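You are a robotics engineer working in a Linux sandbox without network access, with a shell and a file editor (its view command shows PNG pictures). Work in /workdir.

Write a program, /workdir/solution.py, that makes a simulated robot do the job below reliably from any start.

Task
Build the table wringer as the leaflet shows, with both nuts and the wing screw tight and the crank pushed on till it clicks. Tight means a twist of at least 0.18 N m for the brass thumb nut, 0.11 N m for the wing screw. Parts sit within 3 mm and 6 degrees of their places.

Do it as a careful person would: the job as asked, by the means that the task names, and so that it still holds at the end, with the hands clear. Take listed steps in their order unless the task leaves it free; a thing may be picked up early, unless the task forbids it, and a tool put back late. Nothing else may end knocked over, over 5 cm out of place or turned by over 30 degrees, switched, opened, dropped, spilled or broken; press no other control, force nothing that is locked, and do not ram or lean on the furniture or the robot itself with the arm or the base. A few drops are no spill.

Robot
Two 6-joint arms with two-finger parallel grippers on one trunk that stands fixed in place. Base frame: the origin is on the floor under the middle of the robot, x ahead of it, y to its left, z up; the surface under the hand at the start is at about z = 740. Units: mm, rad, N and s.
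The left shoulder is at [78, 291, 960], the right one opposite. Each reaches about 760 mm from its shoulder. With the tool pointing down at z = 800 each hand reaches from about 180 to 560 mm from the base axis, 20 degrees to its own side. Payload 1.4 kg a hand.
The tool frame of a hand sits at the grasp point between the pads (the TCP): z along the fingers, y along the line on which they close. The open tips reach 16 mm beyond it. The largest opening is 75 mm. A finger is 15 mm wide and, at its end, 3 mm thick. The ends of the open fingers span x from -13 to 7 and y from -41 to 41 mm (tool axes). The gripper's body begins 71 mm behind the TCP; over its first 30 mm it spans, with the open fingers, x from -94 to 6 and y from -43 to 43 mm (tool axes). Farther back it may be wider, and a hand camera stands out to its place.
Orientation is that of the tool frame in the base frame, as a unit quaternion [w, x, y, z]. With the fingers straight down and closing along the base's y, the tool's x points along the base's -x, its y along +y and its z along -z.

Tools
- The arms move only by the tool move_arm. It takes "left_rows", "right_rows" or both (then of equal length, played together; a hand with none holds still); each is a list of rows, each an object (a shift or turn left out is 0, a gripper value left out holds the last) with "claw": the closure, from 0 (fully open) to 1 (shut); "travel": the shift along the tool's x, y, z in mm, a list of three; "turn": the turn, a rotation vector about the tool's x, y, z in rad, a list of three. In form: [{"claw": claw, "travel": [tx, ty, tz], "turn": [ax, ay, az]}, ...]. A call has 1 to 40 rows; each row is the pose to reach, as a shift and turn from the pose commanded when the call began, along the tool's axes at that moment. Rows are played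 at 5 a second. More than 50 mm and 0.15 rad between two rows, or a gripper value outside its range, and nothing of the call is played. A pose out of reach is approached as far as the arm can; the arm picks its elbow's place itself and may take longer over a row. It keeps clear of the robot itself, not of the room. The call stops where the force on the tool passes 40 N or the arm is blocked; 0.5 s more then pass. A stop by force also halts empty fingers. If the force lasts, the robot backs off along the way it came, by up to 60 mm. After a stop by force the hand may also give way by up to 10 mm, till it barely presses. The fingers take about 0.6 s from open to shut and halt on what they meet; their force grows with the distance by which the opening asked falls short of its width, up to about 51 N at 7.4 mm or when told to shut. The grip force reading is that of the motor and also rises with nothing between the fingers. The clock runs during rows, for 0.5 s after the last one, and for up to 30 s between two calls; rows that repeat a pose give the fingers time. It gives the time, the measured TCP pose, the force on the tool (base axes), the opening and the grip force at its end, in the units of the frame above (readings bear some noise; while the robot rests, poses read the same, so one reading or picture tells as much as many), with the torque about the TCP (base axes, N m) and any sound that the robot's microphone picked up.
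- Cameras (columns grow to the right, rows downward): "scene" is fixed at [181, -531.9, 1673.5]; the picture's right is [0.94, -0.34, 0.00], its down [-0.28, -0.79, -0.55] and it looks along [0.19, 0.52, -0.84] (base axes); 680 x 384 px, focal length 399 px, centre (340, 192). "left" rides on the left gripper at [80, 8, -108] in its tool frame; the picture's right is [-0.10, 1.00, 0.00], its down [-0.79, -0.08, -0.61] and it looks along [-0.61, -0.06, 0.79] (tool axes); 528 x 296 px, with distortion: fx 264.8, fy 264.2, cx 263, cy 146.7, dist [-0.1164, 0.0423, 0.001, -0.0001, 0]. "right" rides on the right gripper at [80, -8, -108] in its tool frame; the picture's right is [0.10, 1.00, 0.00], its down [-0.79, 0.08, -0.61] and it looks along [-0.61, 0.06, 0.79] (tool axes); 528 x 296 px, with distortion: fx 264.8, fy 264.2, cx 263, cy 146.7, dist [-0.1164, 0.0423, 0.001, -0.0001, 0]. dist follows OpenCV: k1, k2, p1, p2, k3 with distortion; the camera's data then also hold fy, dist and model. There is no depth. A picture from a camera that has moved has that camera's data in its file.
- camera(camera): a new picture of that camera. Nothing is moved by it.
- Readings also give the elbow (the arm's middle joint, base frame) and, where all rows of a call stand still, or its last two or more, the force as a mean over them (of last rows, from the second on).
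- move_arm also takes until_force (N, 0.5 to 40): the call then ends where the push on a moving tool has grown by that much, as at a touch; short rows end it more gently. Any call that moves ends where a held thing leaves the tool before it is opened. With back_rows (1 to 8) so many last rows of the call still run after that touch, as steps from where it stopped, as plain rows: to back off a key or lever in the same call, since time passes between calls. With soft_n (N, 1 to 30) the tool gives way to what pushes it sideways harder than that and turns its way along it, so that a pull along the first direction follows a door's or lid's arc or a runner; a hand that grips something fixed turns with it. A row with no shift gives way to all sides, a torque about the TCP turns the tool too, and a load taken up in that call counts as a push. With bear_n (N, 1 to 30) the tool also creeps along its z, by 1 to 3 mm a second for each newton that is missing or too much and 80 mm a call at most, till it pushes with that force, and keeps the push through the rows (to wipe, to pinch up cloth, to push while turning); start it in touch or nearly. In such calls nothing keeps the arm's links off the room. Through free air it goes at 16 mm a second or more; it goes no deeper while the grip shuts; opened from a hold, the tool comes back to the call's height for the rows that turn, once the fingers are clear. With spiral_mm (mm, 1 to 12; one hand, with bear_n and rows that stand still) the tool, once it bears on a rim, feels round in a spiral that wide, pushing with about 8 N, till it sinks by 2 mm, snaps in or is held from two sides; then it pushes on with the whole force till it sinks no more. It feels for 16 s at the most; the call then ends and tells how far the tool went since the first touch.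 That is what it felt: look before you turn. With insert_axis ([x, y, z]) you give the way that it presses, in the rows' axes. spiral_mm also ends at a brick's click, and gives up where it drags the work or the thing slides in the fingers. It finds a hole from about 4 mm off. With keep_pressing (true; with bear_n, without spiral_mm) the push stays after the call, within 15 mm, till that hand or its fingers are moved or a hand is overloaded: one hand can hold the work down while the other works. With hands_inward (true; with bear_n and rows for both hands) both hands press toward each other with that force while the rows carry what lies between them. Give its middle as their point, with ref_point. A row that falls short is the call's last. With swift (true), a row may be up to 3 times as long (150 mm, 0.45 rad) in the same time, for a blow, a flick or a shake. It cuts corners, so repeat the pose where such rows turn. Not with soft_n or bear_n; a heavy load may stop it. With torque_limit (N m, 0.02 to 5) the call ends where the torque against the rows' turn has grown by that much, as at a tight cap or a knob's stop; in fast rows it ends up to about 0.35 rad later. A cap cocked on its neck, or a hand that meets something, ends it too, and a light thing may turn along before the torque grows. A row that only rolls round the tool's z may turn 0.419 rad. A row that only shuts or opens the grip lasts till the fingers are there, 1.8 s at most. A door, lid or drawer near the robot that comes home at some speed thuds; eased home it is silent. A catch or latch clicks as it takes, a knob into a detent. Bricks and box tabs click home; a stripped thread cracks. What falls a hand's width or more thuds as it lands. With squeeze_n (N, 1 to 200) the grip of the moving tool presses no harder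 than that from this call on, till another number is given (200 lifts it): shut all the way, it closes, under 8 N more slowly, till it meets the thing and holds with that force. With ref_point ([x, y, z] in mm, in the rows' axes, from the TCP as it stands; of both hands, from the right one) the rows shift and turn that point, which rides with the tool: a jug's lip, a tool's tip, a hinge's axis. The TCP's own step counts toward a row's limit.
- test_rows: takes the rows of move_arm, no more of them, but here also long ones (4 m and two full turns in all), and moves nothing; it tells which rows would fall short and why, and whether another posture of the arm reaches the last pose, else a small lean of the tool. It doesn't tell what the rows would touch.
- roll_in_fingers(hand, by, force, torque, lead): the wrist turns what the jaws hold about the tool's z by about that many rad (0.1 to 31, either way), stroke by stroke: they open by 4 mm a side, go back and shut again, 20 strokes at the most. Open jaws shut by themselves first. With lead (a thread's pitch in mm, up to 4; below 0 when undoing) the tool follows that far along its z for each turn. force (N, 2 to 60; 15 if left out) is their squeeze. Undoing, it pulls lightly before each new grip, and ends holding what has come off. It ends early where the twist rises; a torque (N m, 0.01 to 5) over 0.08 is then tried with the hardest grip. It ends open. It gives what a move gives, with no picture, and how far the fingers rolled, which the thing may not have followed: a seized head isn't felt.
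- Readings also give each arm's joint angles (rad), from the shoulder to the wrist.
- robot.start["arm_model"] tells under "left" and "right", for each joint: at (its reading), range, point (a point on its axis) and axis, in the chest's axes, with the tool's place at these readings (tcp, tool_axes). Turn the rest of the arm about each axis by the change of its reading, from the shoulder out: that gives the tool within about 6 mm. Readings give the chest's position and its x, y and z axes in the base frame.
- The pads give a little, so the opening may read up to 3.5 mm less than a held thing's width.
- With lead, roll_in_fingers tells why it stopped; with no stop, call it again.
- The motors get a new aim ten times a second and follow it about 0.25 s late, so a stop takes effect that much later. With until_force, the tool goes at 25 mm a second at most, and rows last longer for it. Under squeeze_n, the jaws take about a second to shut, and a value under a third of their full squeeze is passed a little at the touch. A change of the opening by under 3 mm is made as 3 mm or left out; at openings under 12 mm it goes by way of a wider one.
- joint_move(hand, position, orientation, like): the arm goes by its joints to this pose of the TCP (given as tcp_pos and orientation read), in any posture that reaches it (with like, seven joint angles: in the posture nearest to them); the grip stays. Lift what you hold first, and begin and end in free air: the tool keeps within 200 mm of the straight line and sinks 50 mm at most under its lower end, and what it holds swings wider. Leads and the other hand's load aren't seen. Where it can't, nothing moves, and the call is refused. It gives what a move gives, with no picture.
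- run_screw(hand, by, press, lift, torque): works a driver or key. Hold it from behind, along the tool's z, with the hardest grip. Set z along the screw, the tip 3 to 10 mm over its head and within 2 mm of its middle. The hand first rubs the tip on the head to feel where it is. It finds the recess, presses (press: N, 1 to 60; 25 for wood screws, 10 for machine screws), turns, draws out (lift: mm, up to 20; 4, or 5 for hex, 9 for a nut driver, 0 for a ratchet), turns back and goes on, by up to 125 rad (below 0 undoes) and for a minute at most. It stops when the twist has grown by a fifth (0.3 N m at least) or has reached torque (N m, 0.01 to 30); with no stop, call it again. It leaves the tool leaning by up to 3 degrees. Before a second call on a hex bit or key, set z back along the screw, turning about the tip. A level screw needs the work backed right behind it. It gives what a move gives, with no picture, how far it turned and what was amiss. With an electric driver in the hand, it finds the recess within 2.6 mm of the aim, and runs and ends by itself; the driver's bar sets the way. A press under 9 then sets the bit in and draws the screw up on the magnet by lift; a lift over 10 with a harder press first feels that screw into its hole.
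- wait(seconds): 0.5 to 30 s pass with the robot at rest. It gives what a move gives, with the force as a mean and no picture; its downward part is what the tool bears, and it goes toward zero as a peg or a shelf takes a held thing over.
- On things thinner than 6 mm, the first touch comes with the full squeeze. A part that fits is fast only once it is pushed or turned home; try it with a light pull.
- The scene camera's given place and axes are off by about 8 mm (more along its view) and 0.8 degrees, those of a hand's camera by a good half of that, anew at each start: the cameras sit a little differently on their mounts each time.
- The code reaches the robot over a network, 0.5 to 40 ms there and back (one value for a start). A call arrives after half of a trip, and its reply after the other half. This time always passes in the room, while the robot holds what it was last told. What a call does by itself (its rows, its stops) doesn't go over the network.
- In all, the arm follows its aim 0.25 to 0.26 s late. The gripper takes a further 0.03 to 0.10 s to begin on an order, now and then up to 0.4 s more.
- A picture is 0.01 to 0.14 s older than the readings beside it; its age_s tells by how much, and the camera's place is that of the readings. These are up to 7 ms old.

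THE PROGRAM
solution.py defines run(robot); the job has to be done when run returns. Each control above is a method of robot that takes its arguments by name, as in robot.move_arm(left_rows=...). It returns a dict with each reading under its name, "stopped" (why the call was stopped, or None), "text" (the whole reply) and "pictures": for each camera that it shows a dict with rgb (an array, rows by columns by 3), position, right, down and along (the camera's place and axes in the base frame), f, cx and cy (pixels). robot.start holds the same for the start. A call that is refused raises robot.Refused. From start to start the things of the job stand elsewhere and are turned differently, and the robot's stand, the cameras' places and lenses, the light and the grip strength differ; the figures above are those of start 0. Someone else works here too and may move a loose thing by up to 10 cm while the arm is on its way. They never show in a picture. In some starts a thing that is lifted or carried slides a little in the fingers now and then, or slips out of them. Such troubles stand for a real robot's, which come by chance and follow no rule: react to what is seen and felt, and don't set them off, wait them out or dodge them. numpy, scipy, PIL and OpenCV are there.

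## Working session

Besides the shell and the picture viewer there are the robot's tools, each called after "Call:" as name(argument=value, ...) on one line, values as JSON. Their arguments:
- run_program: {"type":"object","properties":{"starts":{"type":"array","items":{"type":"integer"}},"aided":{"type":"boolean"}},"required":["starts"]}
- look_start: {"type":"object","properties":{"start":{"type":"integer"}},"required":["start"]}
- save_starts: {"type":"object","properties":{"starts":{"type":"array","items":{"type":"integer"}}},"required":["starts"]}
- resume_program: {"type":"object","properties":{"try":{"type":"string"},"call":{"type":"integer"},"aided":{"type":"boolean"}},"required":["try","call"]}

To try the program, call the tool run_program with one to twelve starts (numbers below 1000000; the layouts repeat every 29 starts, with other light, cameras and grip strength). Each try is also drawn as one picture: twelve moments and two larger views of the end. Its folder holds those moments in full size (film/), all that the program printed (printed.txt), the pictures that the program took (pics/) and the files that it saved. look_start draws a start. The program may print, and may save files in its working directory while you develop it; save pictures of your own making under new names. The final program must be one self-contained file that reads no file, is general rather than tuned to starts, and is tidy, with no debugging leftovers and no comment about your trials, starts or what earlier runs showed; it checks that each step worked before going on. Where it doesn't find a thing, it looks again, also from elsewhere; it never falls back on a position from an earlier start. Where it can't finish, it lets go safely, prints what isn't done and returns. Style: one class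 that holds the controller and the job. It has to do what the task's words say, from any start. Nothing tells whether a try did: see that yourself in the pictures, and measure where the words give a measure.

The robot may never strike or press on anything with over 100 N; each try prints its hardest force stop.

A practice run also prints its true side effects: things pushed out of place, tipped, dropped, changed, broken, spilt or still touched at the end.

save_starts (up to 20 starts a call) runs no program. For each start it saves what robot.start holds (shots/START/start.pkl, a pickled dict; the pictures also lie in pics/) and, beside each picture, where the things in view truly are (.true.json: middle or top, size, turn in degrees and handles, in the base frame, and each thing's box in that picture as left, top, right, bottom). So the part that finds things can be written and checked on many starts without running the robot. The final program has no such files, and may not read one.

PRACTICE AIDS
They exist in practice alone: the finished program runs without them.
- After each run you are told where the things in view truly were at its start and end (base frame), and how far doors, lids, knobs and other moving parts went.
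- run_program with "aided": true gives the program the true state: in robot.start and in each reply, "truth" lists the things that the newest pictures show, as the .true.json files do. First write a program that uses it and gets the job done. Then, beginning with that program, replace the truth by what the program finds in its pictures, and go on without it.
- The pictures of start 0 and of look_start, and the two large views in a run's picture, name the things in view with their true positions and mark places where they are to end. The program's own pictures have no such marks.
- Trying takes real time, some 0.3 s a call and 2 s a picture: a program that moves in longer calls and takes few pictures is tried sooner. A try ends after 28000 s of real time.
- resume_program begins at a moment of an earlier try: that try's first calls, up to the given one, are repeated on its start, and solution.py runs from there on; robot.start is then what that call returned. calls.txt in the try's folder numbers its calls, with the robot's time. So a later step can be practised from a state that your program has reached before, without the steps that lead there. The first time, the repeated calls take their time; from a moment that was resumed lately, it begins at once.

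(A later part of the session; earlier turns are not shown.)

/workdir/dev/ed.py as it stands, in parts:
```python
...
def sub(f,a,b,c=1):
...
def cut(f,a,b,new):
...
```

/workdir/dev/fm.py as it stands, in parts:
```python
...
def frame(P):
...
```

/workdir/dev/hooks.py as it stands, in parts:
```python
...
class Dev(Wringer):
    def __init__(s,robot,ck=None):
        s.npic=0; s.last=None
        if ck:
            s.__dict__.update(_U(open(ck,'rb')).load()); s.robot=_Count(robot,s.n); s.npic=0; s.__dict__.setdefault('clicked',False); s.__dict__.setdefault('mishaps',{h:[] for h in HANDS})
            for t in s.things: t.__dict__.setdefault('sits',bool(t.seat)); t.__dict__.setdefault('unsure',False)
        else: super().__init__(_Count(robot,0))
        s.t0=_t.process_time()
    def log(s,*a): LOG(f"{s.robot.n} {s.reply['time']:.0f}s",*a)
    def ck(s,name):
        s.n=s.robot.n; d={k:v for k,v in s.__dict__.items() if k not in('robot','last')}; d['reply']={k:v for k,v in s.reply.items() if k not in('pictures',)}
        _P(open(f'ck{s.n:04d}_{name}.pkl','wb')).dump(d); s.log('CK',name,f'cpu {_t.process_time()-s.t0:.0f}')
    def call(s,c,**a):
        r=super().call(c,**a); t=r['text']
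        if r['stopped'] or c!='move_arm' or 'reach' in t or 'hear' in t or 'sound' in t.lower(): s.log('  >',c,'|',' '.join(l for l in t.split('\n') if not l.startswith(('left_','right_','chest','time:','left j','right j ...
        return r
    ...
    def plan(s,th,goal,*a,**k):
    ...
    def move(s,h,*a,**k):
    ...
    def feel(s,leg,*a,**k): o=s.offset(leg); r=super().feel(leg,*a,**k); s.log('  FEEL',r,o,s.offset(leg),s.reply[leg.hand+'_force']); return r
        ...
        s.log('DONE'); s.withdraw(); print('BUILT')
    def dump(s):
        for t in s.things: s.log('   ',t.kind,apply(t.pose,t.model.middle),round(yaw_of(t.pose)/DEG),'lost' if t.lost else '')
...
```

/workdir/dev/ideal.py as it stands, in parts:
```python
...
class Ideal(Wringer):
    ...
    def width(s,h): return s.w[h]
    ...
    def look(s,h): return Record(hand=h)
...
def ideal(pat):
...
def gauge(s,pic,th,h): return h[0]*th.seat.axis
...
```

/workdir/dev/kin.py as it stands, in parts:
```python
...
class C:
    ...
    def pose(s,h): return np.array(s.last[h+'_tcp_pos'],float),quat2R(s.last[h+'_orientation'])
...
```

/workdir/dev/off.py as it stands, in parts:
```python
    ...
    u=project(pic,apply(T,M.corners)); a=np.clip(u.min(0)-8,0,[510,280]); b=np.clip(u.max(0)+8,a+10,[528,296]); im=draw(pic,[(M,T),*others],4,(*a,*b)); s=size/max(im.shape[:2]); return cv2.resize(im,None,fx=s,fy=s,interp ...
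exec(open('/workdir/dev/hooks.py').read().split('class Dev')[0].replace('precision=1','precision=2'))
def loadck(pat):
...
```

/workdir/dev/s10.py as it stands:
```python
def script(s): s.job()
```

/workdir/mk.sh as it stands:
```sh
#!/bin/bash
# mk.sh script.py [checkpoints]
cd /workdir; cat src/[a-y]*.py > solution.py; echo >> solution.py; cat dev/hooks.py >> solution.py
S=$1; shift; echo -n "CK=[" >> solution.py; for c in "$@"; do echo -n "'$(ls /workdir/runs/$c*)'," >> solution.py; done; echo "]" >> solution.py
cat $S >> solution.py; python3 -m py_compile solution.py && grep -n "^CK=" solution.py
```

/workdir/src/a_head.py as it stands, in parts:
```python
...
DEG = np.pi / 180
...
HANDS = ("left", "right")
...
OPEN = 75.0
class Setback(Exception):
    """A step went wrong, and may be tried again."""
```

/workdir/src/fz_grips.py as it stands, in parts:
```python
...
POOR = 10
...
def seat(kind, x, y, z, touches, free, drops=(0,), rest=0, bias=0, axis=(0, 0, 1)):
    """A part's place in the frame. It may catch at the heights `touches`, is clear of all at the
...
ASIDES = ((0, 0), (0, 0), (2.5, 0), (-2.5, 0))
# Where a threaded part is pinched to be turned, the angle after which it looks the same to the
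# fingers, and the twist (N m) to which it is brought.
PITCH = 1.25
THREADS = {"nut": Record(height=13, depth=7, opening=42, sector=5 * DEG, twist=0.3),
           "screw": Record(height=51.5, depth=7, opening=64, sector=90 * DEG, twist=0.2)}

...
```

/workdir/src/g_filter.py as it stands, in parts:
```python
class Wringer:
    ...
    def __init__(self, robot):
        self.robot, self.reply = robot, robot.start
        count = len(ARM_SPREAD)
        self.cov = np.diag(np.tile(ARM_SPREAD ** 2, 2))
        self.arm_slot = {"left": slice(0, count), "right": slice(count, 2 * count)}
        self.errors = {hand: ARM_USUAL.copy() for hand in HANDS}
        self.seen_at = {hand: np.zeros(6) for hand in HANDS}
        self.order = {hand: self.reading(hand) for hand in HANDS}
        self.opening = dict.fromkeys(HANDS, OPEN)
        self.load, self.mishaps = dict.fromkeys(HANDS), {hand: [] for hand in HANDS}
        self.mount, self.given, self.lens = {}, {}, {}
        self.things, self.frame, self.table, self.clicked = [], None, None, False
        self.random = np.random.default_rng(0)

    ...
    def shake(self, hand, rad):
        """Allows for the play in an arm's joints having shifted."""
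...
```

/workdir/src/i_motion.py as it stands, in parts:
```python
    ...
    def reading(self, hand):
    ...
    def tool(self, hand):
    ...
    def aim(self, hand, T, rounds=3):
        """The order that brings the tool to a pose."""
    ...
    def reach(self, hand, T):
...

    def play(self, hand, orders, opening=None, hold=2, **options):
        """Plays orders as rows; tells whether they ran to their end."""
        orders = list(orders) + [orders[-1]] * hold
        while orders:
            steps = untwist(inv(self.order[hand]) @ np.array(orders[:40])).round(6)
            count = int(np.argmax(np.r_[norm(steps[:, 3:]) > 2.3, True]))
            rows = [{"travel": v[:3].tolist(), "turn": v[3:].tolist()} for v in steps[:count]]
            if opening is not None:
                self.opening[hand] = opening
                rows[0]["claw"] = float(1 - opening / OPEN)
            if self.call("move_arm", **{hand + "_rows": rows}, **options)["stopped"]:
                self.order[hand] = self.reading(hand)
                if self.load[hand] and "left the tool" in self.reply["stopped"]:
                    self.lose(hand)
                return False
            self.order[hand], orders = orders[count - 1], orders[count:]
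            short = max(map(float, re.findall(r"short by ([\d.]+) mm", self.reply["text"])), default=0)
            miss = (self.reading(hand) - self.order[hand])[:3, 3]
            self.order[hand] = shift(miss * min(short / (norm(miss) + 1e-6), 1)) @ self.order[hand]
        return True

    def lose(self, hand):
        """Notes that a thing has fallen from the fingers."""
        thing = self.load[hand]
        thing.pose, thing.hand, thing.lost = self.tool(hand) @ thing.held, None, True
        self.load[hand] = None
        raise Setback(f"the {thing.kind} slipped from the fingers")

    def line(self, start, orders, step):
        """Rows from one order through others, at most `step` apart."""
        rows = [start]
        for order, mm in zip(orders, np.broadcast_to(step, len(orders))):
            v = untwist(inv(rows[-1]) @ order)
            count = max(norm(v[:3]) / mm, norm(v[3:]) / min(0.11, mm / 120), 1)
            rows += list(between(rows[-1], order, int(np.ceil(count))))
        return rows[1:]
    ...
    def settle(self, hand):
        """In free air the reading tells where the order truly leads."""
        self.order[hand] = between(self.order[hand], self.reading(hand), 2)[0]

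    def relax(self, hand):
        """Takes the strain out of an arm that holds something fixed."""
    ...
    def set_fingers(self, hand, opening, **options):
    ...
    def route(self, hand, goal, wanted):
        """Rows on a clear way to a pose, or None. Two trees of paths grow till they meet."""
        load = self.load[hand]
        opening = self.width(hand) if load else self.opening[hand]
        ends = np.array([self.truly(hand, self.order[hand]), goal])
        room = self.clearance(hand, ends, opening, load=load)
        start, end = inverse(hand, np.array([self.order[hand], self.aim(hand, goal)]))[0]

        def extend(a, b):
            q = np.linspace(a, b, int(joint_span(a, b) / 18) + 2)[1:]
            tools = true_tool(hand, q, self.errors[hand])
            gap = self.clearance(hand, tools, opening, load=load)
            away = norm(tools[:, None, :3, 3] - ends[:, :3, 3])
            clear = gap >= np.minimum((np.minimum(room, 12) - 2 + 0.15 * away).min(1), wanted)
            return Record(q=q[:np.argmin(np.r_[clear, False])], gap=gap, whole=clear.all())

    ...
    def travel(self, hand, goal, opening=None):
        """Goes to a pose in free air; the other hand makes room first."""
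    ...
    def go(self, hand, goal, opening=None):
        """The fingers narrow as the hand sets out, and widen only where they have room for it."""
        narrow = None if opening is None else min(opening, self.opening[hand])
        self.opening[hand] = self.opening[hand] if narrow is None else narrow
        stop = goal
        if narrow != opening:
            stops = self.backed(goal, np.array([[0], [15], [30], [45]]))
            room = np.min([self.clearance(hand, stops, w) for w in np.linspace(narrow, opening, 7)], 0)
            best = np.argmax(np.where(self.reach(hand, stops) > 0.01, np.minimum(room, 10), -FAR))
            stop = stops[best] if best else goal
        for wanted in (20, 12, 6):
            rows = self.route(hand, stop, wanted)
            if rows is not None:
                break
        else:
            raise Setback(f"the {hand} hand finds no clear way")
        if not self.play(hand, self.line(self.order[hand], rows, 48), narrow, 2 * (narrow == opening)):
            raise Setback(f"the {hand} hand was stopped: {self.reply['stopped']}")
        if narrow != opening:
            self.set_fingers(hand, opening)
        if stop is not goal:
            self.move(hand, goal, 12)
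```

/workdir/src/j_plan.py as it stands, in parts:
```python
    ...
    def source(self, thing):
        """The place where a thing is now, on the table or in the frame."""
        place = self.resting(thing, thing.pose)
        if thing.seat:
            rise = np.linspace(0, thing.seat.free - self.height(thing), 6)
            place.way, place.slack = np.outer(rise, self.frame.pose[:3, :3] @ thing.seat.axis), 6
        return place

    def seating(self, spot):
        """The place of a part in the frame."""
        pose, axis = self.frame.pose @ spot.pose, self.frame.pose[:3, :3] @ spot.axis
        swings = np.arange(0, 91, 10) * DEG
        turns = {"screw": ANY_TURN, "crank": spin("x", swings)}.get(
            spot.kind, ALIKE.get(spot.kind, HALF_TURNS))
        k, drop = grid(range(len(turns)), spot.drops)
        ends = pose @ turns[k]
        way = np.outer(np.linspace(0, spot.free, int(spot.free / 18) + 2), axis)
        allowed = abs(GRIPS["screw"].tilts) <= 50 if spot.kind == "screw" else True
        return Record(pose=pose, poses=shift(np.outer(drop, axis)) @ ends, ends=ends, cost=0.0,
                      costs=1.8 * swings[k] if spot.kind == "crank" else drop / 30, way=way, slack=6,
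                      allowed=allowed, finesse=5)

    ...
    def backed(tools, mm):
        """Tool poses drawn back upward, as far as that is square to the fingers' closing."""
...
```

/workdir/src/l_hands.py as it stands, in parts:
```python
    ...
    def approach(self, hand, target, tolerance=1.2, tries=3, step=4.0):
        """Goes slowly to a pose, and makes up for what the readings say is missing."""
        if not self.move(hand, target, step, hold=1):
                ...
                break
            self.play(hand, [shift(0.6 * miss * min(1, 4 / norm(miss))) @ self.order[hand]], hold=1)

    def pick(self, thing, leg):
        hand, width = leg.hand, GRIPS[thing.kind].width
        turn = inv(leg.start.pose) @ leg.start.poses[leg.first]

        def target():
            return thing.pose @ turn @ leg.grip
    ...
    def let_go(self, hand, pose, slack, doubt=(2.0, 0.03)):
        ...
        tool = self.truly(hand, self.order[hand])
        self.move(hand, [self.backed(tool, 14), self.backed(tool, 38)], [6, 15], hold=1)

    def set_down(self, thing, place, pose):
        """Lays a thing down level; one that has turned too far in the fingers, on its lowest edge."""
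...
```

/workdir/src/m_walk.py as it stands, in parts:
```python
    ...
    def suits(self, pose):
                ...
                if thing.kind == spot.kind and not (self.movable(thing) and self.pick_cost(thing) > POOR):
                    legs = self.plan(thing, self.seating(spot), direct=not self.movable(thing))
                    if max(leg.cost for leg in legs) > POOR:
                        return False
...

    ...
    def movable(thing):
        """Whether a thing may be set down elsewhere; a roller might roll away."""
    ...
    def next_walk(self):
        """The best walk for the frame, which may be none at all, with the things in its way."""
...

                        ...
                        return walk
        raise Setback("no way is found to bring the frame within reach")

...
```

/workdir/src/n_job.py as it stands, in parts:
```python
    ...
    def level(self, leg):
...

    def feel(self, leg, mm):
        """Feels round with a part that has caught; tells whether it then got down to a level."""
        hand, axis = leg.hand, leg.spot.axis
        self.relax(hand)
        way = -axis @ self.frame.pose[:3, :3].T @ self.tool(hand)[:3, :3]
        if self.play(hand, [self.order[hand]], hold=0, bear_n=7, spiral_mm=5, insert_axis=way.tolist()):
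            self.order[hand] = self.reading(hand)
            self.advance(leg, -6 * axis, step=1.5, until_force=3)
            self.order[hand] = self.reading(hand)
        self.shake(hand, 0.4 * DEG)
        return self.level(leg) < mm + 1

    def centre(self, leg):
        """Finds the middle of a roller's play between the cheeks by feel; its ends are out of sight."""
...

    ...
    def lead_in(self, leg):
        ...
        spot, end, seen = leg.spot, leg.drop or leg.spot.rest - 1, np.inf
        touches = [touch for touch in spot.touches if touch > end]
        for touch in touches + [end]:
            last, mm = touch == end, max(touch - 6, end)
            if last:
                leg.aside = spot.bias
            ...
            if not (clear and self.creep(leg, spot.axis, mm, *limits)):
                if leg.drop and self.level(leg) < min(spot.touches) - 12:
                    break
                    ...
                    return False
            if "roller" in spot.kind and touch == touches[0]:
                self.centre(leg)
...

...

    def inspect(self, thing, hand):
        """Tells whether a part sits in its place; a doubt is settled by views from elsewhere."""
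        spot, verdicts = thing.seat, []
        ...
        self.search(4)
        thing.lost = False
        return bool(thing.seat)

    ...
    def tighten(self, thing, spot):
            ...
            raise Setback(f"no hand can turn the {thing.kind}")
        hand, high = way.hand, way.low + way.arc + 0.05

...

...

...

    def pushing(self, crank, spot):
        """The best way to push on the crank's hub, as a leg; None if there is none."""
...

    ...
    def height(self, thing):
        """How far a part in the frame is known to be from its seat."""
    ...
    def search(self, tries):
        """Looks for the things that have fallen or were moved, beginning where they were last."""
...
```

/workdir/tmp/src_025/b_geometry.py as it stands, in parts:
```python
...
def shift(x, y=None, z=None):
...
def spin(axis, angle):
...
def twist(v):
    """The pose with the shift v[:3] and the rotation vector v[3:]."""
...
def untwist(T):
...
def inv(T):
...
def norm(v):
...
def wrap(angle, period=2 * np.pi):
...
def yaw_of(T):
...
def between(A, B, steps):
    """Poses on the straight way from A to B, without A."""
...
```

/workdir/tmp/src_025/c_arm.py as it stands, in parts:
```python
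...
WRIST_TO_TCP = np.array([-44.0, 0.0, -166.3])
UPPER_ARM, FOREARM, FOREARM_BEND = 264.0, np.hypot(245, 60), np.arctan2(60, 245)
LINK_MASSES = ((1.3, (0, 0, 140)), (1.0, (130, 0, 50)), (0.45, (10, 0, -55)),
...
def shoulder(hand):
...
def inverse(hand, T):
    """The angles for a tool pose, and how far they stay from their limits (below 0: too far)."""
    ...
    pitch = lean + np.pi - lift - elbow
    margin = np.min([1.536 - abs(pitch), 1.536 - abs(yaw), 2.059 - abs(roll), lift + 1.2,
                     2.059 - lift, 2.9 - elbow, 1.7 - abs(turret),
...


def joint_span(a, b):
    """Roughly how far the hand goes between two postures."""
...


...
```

```bash
cd /workdir; cat dev/ed.py; cat > /tmp/e1.py <<'EOF'
from ed import *
cut('i_motion','    def play(self','    def lose(self','''    def play(self, hand, orders, opening=None, hold=2, **options):
        """Plays orders as rows; tells whether they ran to their end.

        A row that falls a little short ends a call, and the next call goes on from there."""
        orders = list(orders) + [orders[-1]] * hold
        for _ in range(24):
            steps = untwist(inv(self.order[hand]) @ np.array(orders[:40])).round(6)
            count = int(np.argmax(np.r_[norm(steps[:, 3:]) > 2.3, True]))
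            rows = [{"travel": v[:3].tolist(), "turn": v[3:].tolist()} for v in steps[:count]]
            if opening is not None:
                self.opening[hand] = opening
                rows[0]["claw"] = float(1 - opening / OPEN)
            if self.call("move_arm", **{hand + "_rows": rows}, **options)["stopped"]:
                break
            short = re.search(r"\\(row (\\d+):.*?short by ([\\d.]+) mm and ([\\d.]+) rad", self.reply["text"])
            count, mm, rad = map(float, short.groups()) if short else (count, 0, 0)
            last, orders = orders[int(count) - 1], orders[int(count):]
            miss = untwist(inv(last) @ self.reading(hand))
            shares = np.minimum((mm, rad) / (norm(miss.reshape(2, 3)) + 1e-6), 1)
            self.order[hand] = last @ twist(miss * shares.repeat(3))
            if mm > 30 or rad > 0.3 or norm(miss[:3]) > 60:
                break
            if short:
                orders = self.line(self.order[hand], [T for T in orders if not np.allclose(T, last)], 48)
            if not orders:
                return True
        self.order[hand] = self.reading(hand)
        if self.load[hand] and "left the tool" in str(self.reply["stopped"]):
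            self.lose(hand)
        return False

    def halted(self, hand):
        return Setback(f"the {hand} hand was stopped: {self.reply['stopped'] or 'it falls short'}")

''')
sub('i_motion','''            raise Setback(f"the {hand} hand was stopped: {self.reply['stopped']}")''','''            raise self.halted(hand)''')
sub('l_hands','''            raise Setback(f"the {hand} hand was stopped: {self.reply['stopped']}")''','''            raise self.halted(hand)''')
sub('i_motion','''        self.order[hand] = between(self.order[hand], self.reading(hand), 2)[0]
''','''        reading = self.reading(hand)
        near = norm((reading - self.order[hand])[:3, 3]) < 7
        self.order[hand] = between(self.order[hand], reading, 2)[0] if near else reading
''')
sub('i_motion','''        start, end = inverse(hand, np.array([self.order[hand], self.aim(hand, goal)]))[0]
''','''        q = inverse(hand, np.array([self.order[hand], self.aim(hand, goal)]))[0]
        start, end = np.clip(q, -JOINT_LIMITS, JOINT_LIMITS)
''')
sub('c_arm','''UPPER_ARM, FOREARM,''','''JOINT_LIMITS = np.array([1.7, 2.059, 2.9, 1.536, 1.536, 2.059])
UPPER_ARM, FOREARM,''')
cut('c_arm','''    margin = np.min([1.536''','''def joint_span''','''    q = np.stack([turret, lift, elbow, pitch, yaw, roll], -1)
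    return q, np.min([(JOINT_LIMITS - abs(q)).min(-1), lift + 1.2, (UPPER_ARM + FOREARM - span) / 150], 0)


''')
sub('l_hands','''@ self.order[hand]], hold=1)

    def pick(''','''@ self.order[hand]], hold=1)
        if norm((target - self.tool(hand))[:3, 3]) > 10:
            self.mishaps[hand].append(target)
            self.move(hand, self.backed(self.tool(hand), 20), 8)
            raise Setback(f"the {hand} hand does not get to where it was sent")

    def pick(''')
sub('l_hands','''[6, 15], hold=1)
''','''[6, 15], hold=1)
        self.settle(hand)
''')
# F, H
sub('j_plan','''@ thing.seat.axis), 6
        return place''','''@ thing.seat.axis), 6
        elif min(norm((thing.pose[:3, 3] - shoulder(hand))[:2]) for hand in HANDS) > 560:
            place.way = place.way[:3]
        return place''')
sub('j_plan','drop / 30','drop / 45')
sub('m_walk','''                    legs = self.plan(thing, self.seating(spot), direct=not self.movable(thing))
                    if max(leg.cost for leg in legs) > POOR:''','''                    direct = not self.movable(thing) and self.bearable <= 2 * POOR
                    if max(leg.cost for leg in self.plan(thing, self.seating(spot), direct)) > self.bearable:''')
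sub('m_walk','''        raise Setback("no way is found''','''        self.bearable += POOR
        raise Setback("no way is found''')
sub('g_filter','''        self.random = np''','''        self.bearable = POOR
        self.random = np''')
sub('dev/hooks.py',"s.__dict__.setdefault('clicked',False);","s.__dict__.setdefault('clicked',False); s.__dict__.setdefault('bearable',POOR);")
# E
cut('n_job','    def feel(self','    def centre(self','''    def feel(self, leg, mm):
        """Feels round with a part that has caught; tells whether it then got below a level."""
        hand = leg.hand
        self.relax(hand)
        way = -leg.spot.axis @ self.frame.pose[:3, :3].T @ self.tool(hand)[:3, :3]
        self.play(hand, [self.order[hand]], hold=0, bear_n=7, spiral_mm=5, insert_axis=way.tolist())
        self.order[hand] = self.reading(hand)
        self.shake(hand, 0.4 * DEG)
        return self.level(leg) < mm

''')
sub('n_job','''        touches = [touch for touch in spot.touches if touch > end]
''','''        touches = [touch for touch in spot.touches if touch > end]
        deep = spot.rest + np.clip(min(spot.touches) - spot.rest - 5.5, 2, 4.5)
        deep = min(spot.touches) - 12 if leg.drop else deep
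''')
cut('n_job','''                if leg.drop and self.level(leg) < min''','''            if "roller" in spot.kind and touch ==''','''                if self.level(leg) < deep:
                    break
                if not self.feel(leg, max(mm + 1, deep)):
                    return False
''')
EOF
PYTHONPATH=dev python3 /tmp/e1.py; grep -n "def lead_in" -A32 src/n_job.py
```

```text
import os
def _f(f): return '/workdir/'+f if '/' in f else f'/workdir/src/{f}.py'
def sub(f,a,b,c=1):
    f=_f(f); s=open(f).read(); assert a in s,(f,a); open(f,'w').write(s.replace(a,b,c))
def cut(f,a,b,new):
    f=_f(f); s=open(f).read(); i=s.index(a); j=s.index(b,i) if b else len(s); open(f,'w').write(s[:i]+new+s[j:])
94:    def lead_in(self, leg):
95-        """Leads a part past each point at which it may catch; tells whether it got to its seat."""
96-        spot, end, seen = leg.spot, leg.drop or leg.spot.rest - 1, np.inf
97-        touches = [touch for touch in spot.touches if touch > end]
98-        deep = spot.rest + np.clip(min(spot.touches) - spot.rest - 5.5, 2, 4.5)
99-        deep = min(spot.touches) - 12 if leg.drop else deep
100-        for touch in touches + [end]:
101-            last, mm = touch == end, max(touch - 6, end)
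102-            if last:
103-                leg.aside = spot.bias
104-            way = self.level(leg) - touch - (5 if last else 9)
105-            count = int(np.ceil((way - 2) / 20))
106-            clear = all(self.advance(leg, -way / count * spot.axis, True, 6, until_force=22)
107-                        for _ in range(count))
108-            if clear and touch < seen - 40 and not last:
109-                seen = touch
110-                self.line_up(leg)
111-            limits = (-np.inf, np.inf) if last else (touch + 1, touch + 2)
112-            if not (clear and self.creep(leg, spot.axis, mm, *limits)):
113-                if self.level(leg) < deep:
114-                    break
115-                if not self.feel(leg, max(mm + 1, deep)):
116-                    return False
117-            if "roller" in spot.kind and touch == touches[0]:
118-                self.centre(leg)
119-        if self.level(leg) < leg.drop - 5 and leg.drop:
120-            self.advance(leg, (leg.drop - self.level(leg)) * spot.axis, True)
121-        return True
122-
123-    def insert(self, thing, leg, spot):
124-        """Brings a part into its seat, trying a little aside where it catches, and lets go of it."""
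125-        leg.thing, leg.spot, leg.aside = thing, spot, np.zeros(3)
126-        leg.turn = inv(leg.end.pose) @ leg.end.ends[leg.last]
```

```bash
cd /workdir; cat > /tmp/e2.py <<'EOF'
from ed import *
sub('n_job','deep = min(spot.touches) - 12 if leg.drop else deep','deep = max(min(spot.touches) - 12, leg.drop + 4) if leg.drop else deep')
sub('n_job','''    def inspect(self, thing, hand):
        """Tells whether a part sits in its place; a doubt is settled by views from elsewhere."""''','''    def inspect(self, thing, hand, missed=False):
        """Tells whether a part sits in its place; a doubt is settled by views from elsewhere.

        A part that shows nowhere is taken to be hidden in its seat, unless a grip has missed it."""''')
sub('n_job','''        thing.lost = False
        return bool(thing.seat)''','''        thing.lost &= missed
        return bool(thing.seat) and not thing.lost''')
cut('n_job','''        hand, high = way.hand''','''    def pushing(''','''        hand, middle, high = way.hand, way.low + way.arc / 2, way.low + way.arc + 0.05

        def tools(angles):
            at = shift(thing.pose[:3, 3]) @ spin("z", yaw_of(self.frame.pose) + angles)
            return at @ way.grip

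        def arc(a, b, step):
            return self.aim(hand, tools(np.linspace(a, b, int(abs(b - a) / step) + 2)[1:]))

        lifts = np.array([35, 25, 15, 8])
        lift = lifts[np.argmax((self.reach(hand, self.backed(tools(middle), lifts[:, None])) > 0.03) | (lifts == 8))]
        self.travel(hand, self.backed(tools(middle), lift), thread.opening)
        self.settle(hand)
        self.gauge(self.look(hand), thing, [self.height(thing)])
        self.approach(hand, tools(middle), 2, 1, 8)
        angle, friction, held, tight = middle, [], True, False
        for stroke in range(int((self.height(thing) + 6) / PITCH * 2 * np.pi / way.arc)):
            if stroke % 5 == 4:
                self.gauge(self.look(hand), thing, [self.height(thing)])
            start = high - (high - yaw_of(inv(self.frame.pose) @ thing.pose)) % thread.sector
            self.play(hand, arc(angle, start, 0.26), hold=1, swift=True)
            self.set_fingers(hand, 0, squeeze_n=30)
            angle, held = start, self.width(hand) > thread.least
            if held:
                step = 0.13 if self.height(thing) > 2 else 0.08
                free = self.play(hand, arc(start, way.low, step), hold=0, torque_limit=0.15)
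                angle = way.low if free else middle + wrap(yaw_of(self.tool(hand) @ inv(tools(middle))))
                friction += [self.reply[hand + "_torque"][2]] * free
                enough, twists = np.clip(np.median(friction + [0.1]), 0.05, 0.2) + thread.twist, [0]
                while not (tight or free) and angle > way.low - 0.1:
                    angle -= 0.05
                    self.move(hand, tools(angle), hold=1)
                    twists.append(self.reply[hand + "_torque"][2])
                    tight = min(twists[-2:]) >= enough
            self.set_fingers(hand, thread.opening, squeeze_n=200)
            sunk = min(PITCH * (start - angle) / 2 / np.pi, max(self.height(thing), 0))
            thing.pose = shift(0, 0, -sunk) @ thing.pose @ spin("z", angle - start)
            if tight or not held:
                break
        self.play(hand, arc(angle, middle, 0.11), hold=0)
        self.move(hand, self.backed(tools(middle), lift), 8)
        if not held:
            thing.sits = self.inspect(thing, hand, missed=True)
        if not tight:
            raise Setback(f"the {thing.kind} does not get tight")

''')
sub('fz_grips','''# Where a threaded part is pinched to be turned, the angle after which it looks the same to the
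# fingers, and the twist (N m) to which it is brought.''','''# Where a threaded part is pinched to be turned, the least width that it has there, the angle after
# which it looks the same to the fingers, and the twist (N m) to which it is brought.''')
sub('fz_grips','opening=42, sector','opening=42, least=21, sector')
sub('fz_grips','opening=64, sector=90 * DEG, twist=0.2)','opening=64, least=10, sector=90 * DEG, twist=0.25)')
EOF
PYTHONPATH=dev python3 /tmp/e2.py; cat dev/allideal.sh; cat dev/ideal.py | head -80
```

```text
#!/bin/bash
cd /workdir/dev; export OMP_NUM_THREADS=1
printf '%s\n' "$@" | xargs -P2 -I{} sh -c 'python3 ideal.py 0 {} 2>&1 | cut -c1-230 | tail -5 > ../tmp/ideal_$(echo {} | tr / _).txt'
for p in "$@"; do cat ../tmp/ideal_$(echo $p | tr / _).txt; done
"""the job's planning on an ideal robot"""
from off import *
RG=np.random.default_rng(int(__import__("os").environ.get("SEED",0)))
class Ideal(Wringer):
    T=0;N=0;V=True
    def say(s,*a):
        if s.V: print(f'{s.T:.0f}s cpu{time.process_time():.0f}',*a,flush=True)
    def reading(s,h): return s.order[h]
    def width(s,h): return s.w[h]
    def play(s,h,orders,opening=None,hold=2,**o):
        orders=list(orders); v=untwist(inv(np.array([s.order[h]]+orders[:-1]))@np.array(orders))
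        if not o.get('swift'): assert norm(v[:,:3]).max()<50 and norm(v[:,3:]).max()<.15,v
        m=inverse(h,np.array(orders))[1].min()
        if m<0: s.say('OUT OF REACH',m,sys._getframe(2).f_code.co_name)
        s.order[h]=orders[-1]; s.T+=.2*(len(orders)+hold)+.5; s.N+=1
        if opening is not None: s.opening[h]=opening; s.w[h]=max(opening,s.expect_w); s.T+=.5
        return True
    def look(s,h): return Record(hand=h)
    def locate(s,*a,**k): return Record(good=True,share=1,count=99)
    def check_load(s,*a,**k): return Record(good=True,share=1,count=99)
    def pick(s,th,leg):
        s.expect_w=GRIPS[th.kind].width; s.picks+=1; return super().pick(th,leg)
    def swing(s,e,a,h,g,w):
        s.expect_w=w; s.say('swing',e,round(a/DEG),h,w); s.swings+=1; super().swing(e,a,h,g,w); s.frame.pose=s.frame.pose@flat(*RG.normal(size=3)*(6,6,.035),0); s.say('  frame',s.frame.pose[:2,3].round(),round(yaw_of(s.frame.pose)/DEG))
    def plan(s,th,goal,*a,**k):
        try: L=super().plan(th,goal,*a,**k)
        except Setback:
            a=s.rate(th,s.resting(th,th.pose)); b=s.rate(th,s.resting(th,th.pose),False)
            near=sorted((round(float(norm((o.pose-th.pose)[:2,3]))),o.kind) for o in s.things if o is not th)[:2]
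            print('  FAIL',th.kind,'at',th.pose[:3,3].round(),round(yaw_of(th.pose)/DEG),'start',a.rated.min(1),'reach only',b.rated.min(1),'goal',goal.rated.min(1),near,'frame',s.frame.pose[:2,3].round(),round(yaw_of(s.frame.pose)/DEG)); raise
        g=GRIPS[th.kind]; o=''
        for l in L:
            k=norm((g.poses-l.grip).reshape(-1,16)).argmin(); o+=f' [{l.hand} {l.cost:.1f} t{g.tilts[k]} l{g.leans[k]} -> {l.end.poses[l.last][:3,3].round()}]'
        s.say('plan',th.kind,th.pose[:2,3].round(),o); return L
    def walks(s,*b):
        t=time.time(); W=super().walks(*b); s.say('walks',len(W),f'{time.time()-t:.1f}s',*[(round(w.cost,1),[(int(e),round(a/DEG)) for e,a in w.swings],[t.kind for t in w.in_way],w.pose[:2,3].round(),round(yaw_of(w.pose)/DEG)) for w in W[:1]]); return W
def ideal(pat):
    s=loadck(pat); s.__class__=Ideal; s.w=dict(s.opening); s.expect_w=0; s.picks=s.swings=0; s.reply={'stopped':None,'left_force':[0,0,0],'right_force':[0,0,0]}
    for t in s.things: t.__dict__.setdefault('sits',bool(t.seat)); t.unsure=False
    s.clicked=False; s.mishaps={h:[] for h in HANDS}
    if not s.all_of('leaflet'): s.add_thing('leaflet',flat(788,-57,0))
    return s
def click_home(s,c,sp):
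    if s.pushing(c,sp) is None: raise Setback('no push')
Ideal.click_home=click_home
def gauge(s,pic,th,h): return h[0]*th.seat.axis
Ideal.gauge=gauge
def collect(s,pics):
    for t in s.things: t.lost=False
Ideal.collect=collect
def tug(s,th):
    s.expect_w=20; p=th.pose; s.picks+=1
    try: Wringer.tug(s,th)
    except Setback: print('  FAIL tug',th.kind,p[:2,3].round(),round(yaw_of(p)/DEG),'frame',s.frame.pose[:2,3].round(),round(yaw_of(s.frame.pose)/DEG)); raise
    print('  tug',th.kind,p[:2,3].round(),th.pose[:2,3].round(),flush=True)
Ideal.tug=tug
def tighten(s,th,sp):
    w=s.turning(th,sp); s.say('  turning',w and (w.hand,round(w.arc/DEG),round(w.merit))); th.pose=s.frame.pose@sp.pose
Ideal.tighten=tighten
def whole(pat,V=True):
    s=ideal(pat); s.V=V; s.place_frame(); s.say('placed',s.picks,s.swings); p=s.picks
    for sp in [sp for st in STEPS for sp in st]: s.install(sp)
    s.V=True; s.say(pat[:11],'done picks',p,s.picks,'swings',s.swings,'calls',s.N,s.frame.pose[:2,3].round(),round(yaw_of(s.frame.pose)/DEG))
if __name__=='__main__':
    for p in sys.argv[2:]:
        try: whole(p,int(sys.argv[1]))
        except Setback as e: print(p,'SETBACK',e,flush=True)
```

```bash
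cd /workdir; ./mk.sh dev/s10.py; head -30 dev/off.py; time dev/allideal.sh '038_start104/ck*survey' '038_start88/ck*survey'
```

```text
2867:CK=[]
"""offline helpers"""
import sys,pickle,glob,time,json; sys.path.insert(0,'/workdir/dev')
exec(''.join(open(f).read() for f in sorted(glob.glob('/workdir/src/[a-y]*.py'))))
from sheet import sheet
np.set_printoptions(suppress=True,precision=2,linewidth=200)
def qpose(r,h):
    w,x,y,z=r[h+'_orientation']; T=shift(r[h+'_tcp_pos']); T[:3,:3]=Rotation.from_quat([x,y,z,w]).as_matrix(); return T
def blank():
    return Wringer(Record(start={k:v for h in HANDS for k,v in ((h+'_tcp_pos',PARKED[h][:3,3]),(h+'_orientation',np.roll(Rotation.from_matrix(PARKED[h][:3,:3]).as_quat(),1)),(h+'_width',75))}))
def offline(L,fing=None):
    s=blank()
    P=[]
    for h in HANDS:
        S=[p for p in L if p['cam']==h]
        m=np.array([inv(qpose(p['read'],h))@picture(p).given for p in S]); s.given[h]=m[0]@twist(np.median(untwist(inv(m[0])@m),0))
        s.mount[h],q=fit_mount(h,[(picture(p),p['read'][h+'_width']) for p in S[:8]])
    for p in L:
        if p['cam']=='scene': P.append(None); continue
        h=p['cam']; pic=picture(p); pic.hand=h; pic.q=inverse(h,pic.given@inv(s.given[h]))[0]; pic.hidden=hand_mask(pic,s.mount[h],p['read'][h+'_width']); pic.tag=p['tag']; pic.raw=p; P.append(pic)
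    return s,P
def draw(pic,items,s=3,box=None,gam=.7,mask=False):
    im=(255*(pic.rgb/255.)**gam).astype('u1')
    if mask: im[cv2.morphologyEx(pic.hidden.astype('u1'),cv2.MORPH_GRADIENT,np.ones((2,2)))>0]=(0,255,0)
    im=cv2.resize(im,None,fx=s,fy=s,interpolation=cv2.INTER_CUBIC)
    for i,(M,T) in enumerate(items):
        E=visible_edges(pic,M,T,[o for j,o in enumerate(items) if j!=i])
        for u in E.pixels: cv2.circle(im,tuple((((u+.5)*s-.5)*16).astype(int)),int(5*s),(255,0,255) if i%2==0 else (0,255,255),-1,cv2.LINE_AA,4)
    if box is not None: im=im[int(max(box[1],0)*s):int(box[3]*s),int(max(box[0],0)*s):int(box[2]*s)]
    return im
def crop(pic,M,T,size=330,others=()):
  File "<string>", line 2347, in place_frame
  File "<string>", line 2330, in next_walk
  File "<string>", line 2140, in stranded
  File "<string>", line 2112, in suits
AttributeError: 'Ideal' object has no attribute 'bearable'. Did you mean: 'feasible'?
  File "<string>", line 2347, in place_frame
  File "<string>", line 2330, in next_walk
  File "<string>", line 2140, in stranded
  File "<string>", line 2112, in suits
AttributeError: 'Ideal' object has no attribute 'bearable'. Did you mean: 'feasible'?
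real	0m11.430s
user	0m18.412s
sys	0m0.478s
```

```bash
cd /workdir; sed -i "s/    s.clicked=False; s.mishaps/    s.bearable=POOR; s.clicked=False; s.mishaps/; s/s.place_frame(); s.say/s.persist(s.place_frame); s.say/" dev/ideal.py; time dev/allideal.sh '038_start104/ck*survey' '038_start88/ck*survey'
```

```text
  FAIL top roller at [649. 540. 770.] 90 start [4.52  inf] reach only [0.07  inf] goal [0.   0.78] [(41, 'cradle'), (82, 'wooden roller')] frame [435. 229.] -145
  FAIL top roller at [649. 540. 770.] 90 start [4.52  inf] reach only [0.07  inf] goal [0.   0.33] [(41, 'cradle'), (82, 'wooden roller')] frame [433. 172.] -145
  FAIL top roller at [649. 540. 770.] 90 start [4.52  inf] reach only [0.07  inf] goal [0.   0.42] [(41, 'cradle'), (82, 'wooden roller')] frame [439. 203.] -143
  tug screw [ 671. -175.] [ 526. -214.]
1224s cpu158 038_start10 done picks 4 34 swings 5 calls 713 [439. 175.] 33
  tug screw [ 586. -510.] [ 511. -380.]
1038s cpu67 038_start88 done picks 3 30 swings 2 calls 618 [362.   1.] -144
real	2m39.710s
user	3m44.289s
sys	0m1.221s
```

```bash
cd /workdir; for r in runs/036_* runs/023_* runs/038_*; do f=$(ls $r/ov/*.jpg 2>/dev/null | head -1); l=$(ls $r/ov/*.jpg 2>/dev/null| tail -1); echo $r $(date -r $f +%d.%H:%M 2>/dev/null) $(date -r $l +%H:%M 2>/dev/null) $(tail -1 $r/log.txt 2>/dev/null | cut -c1-30); done; df -h /workdir | tail -1; free -m
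```

```text
runs/036_start74 28.20:17 21:13 1025 1704s CK crash cpu 176
runs/036_start75 28.20:17 20:53 44 54s CK crash cpu 1737
runs/036_start76 28.20:18 20:55 772 1224s CK crash cpu 146
runs/036_start77 28.20:18 21:00 890 1433s CK crash cpu 138
runs/036_start78 28.20:17 21:00 867 1354s CK crash cpu 164
runs/036_start79 28.20:17 20:31 244 445s CK crash cpu 160
runs/036_start80 28.20:18 21:09 1053 1754s CK crash cpu 157
runs/036_start81 28.20:17 20:42 502 823s CK crash cpu 203
runs/023_start58 28.15:23 15:27 44 55s CK survey cpu 38
runs/023_start59 28.15:23 15:28 78 153s CK crash cpu 43
runs/023_start60 28.15:23 15:26 44 55s CK survey cpu 40
runs/023_start61 28.15:23 15:27 44 54s CK survey cpu 38
runs/023_start62 28.15:23 15:27 44 54s CK survey cpu 41
runs/023_start63 28.15:23 15:28 63 131s CK survey cpu 51
runs/023_start64 28.15:23 15:27 44 54s CK survey cpu 41
runs/023_start65 28.15:23 15:27 44 55s CK survey cpu 35
runs/023_start66 28.15:23 15:27 44 54s CK survey cpu 39
runs/023_start67 28.15:23 15:29 83 188s CK crash cpu 59
runs/023_start68 28.15:23 15:26 44 55s CK survey cpu 39
runs/023_start69 28.15:23 15:27 44 54s CK survey cpu 38
runs/038_start104 28.22:33 23:02 44 55s CK crash cpu 1621
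runs/038_start111 28.22:33 23:47 1335 2274s DONE
runs/038_start88 28.22:33 23:29 1199 2174s CK crash cpu 147
runs/038_start96 28.22:33 00:11 1457 2886s CK crash cpu 501
/dev/vda        252G  6.2G   75G   8% /
               total        used        free      shared  buff/cache   available
Mem:            3984         349        3522          13         352        3634
Swap:              0           0           0
```

```bash
cd /workdir; PYTHONPATH=dev python3 - <<'EOF'
from ed import *
sub('dev/hooks.py',"""f'cpu {_t.process_time()-s.t0:.0f}')""","""f'cpu {_t.process_time()-s.t0:.0f} rss {__import__("resource").getrusage(0).ru_maxrss//1024}')""")
sub('dev/hooks.py',"""        r=super().call(c,**a); t=r['text']""","""        r=super().call(c,**a); t=r['text'].split('head pan')[0]""")
sub('dev/hooks.py',"""    def dump(s):""","""    def next_walk(s):
        t=_t.process_time()
        try: return super().next_walk()
        finally: s.log(f'next_walk cpu {_t.process_time()-t:.0f}')
    def dump(s):""")
EOF
./mk.sh dev/s10.py; cd dev; OMP_NUM_THREADS=1 python3 - <<'EOF'
import resource,sys
sys.argv=['x']
exec(open('ideal.py').read().split("if __name__")[0])
print(resource.getrusage(0).ru_maxrss//1024)
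s=ideal('038_start96/ck*survey'); s.V=False
s.next_walk(); print(resource.getrusage(0).ru_maxrss//1024, time.process_time())
EOF
```

```text
2871:CK=[]
153
  FAIL wooden roller at [487. 604. 770.] -89 start [0.35  inf] reach only [ 0. inf] goal [0.02 5.52] [(41, 'cradle'), (82, 'top roller')] frame [403. 237.] 33
  FAIL top roller at [569. 606. 770.] 91 start [1.45  inf] reach only [ 0. inf] goal [0.   0.42] [(41, 'cradle'), (82, 'wooden roller')] frame [436. 205.] -147
  FAIL wooden roller at [487. 604. 770.] -89 start [0.35  inf] reach only [ 0. inf] goal [0.02  inf] [(41, 'cradle'), (82, 'top roller')] frame [437. 228.] 33
  FAIL top roller at [569. 606. 770.] 91 start [1.45  inf] reach only [ 0. inf] goal [0.   0.82] [(41, 'cradle'), (82, 'wooden roller')] frame [435. 228.] -147
  FAIL wooden roller at [487. 604. 770.] -89 start [0.35  inf] reach only [ 0. inf] goal [0.02 1.61] [(41, 'cradle'), (82, 'top roller')] frame [362. 217.] 28
  FAIL top roller at [569. 606. 770.] 91 start [1.45  inf] reach only [ 0. inf] goal [0.   0.28] [(41, 'cradle'), (82, 'wooden roller')] frame [443. 153.] -147
290 139.50896079
```

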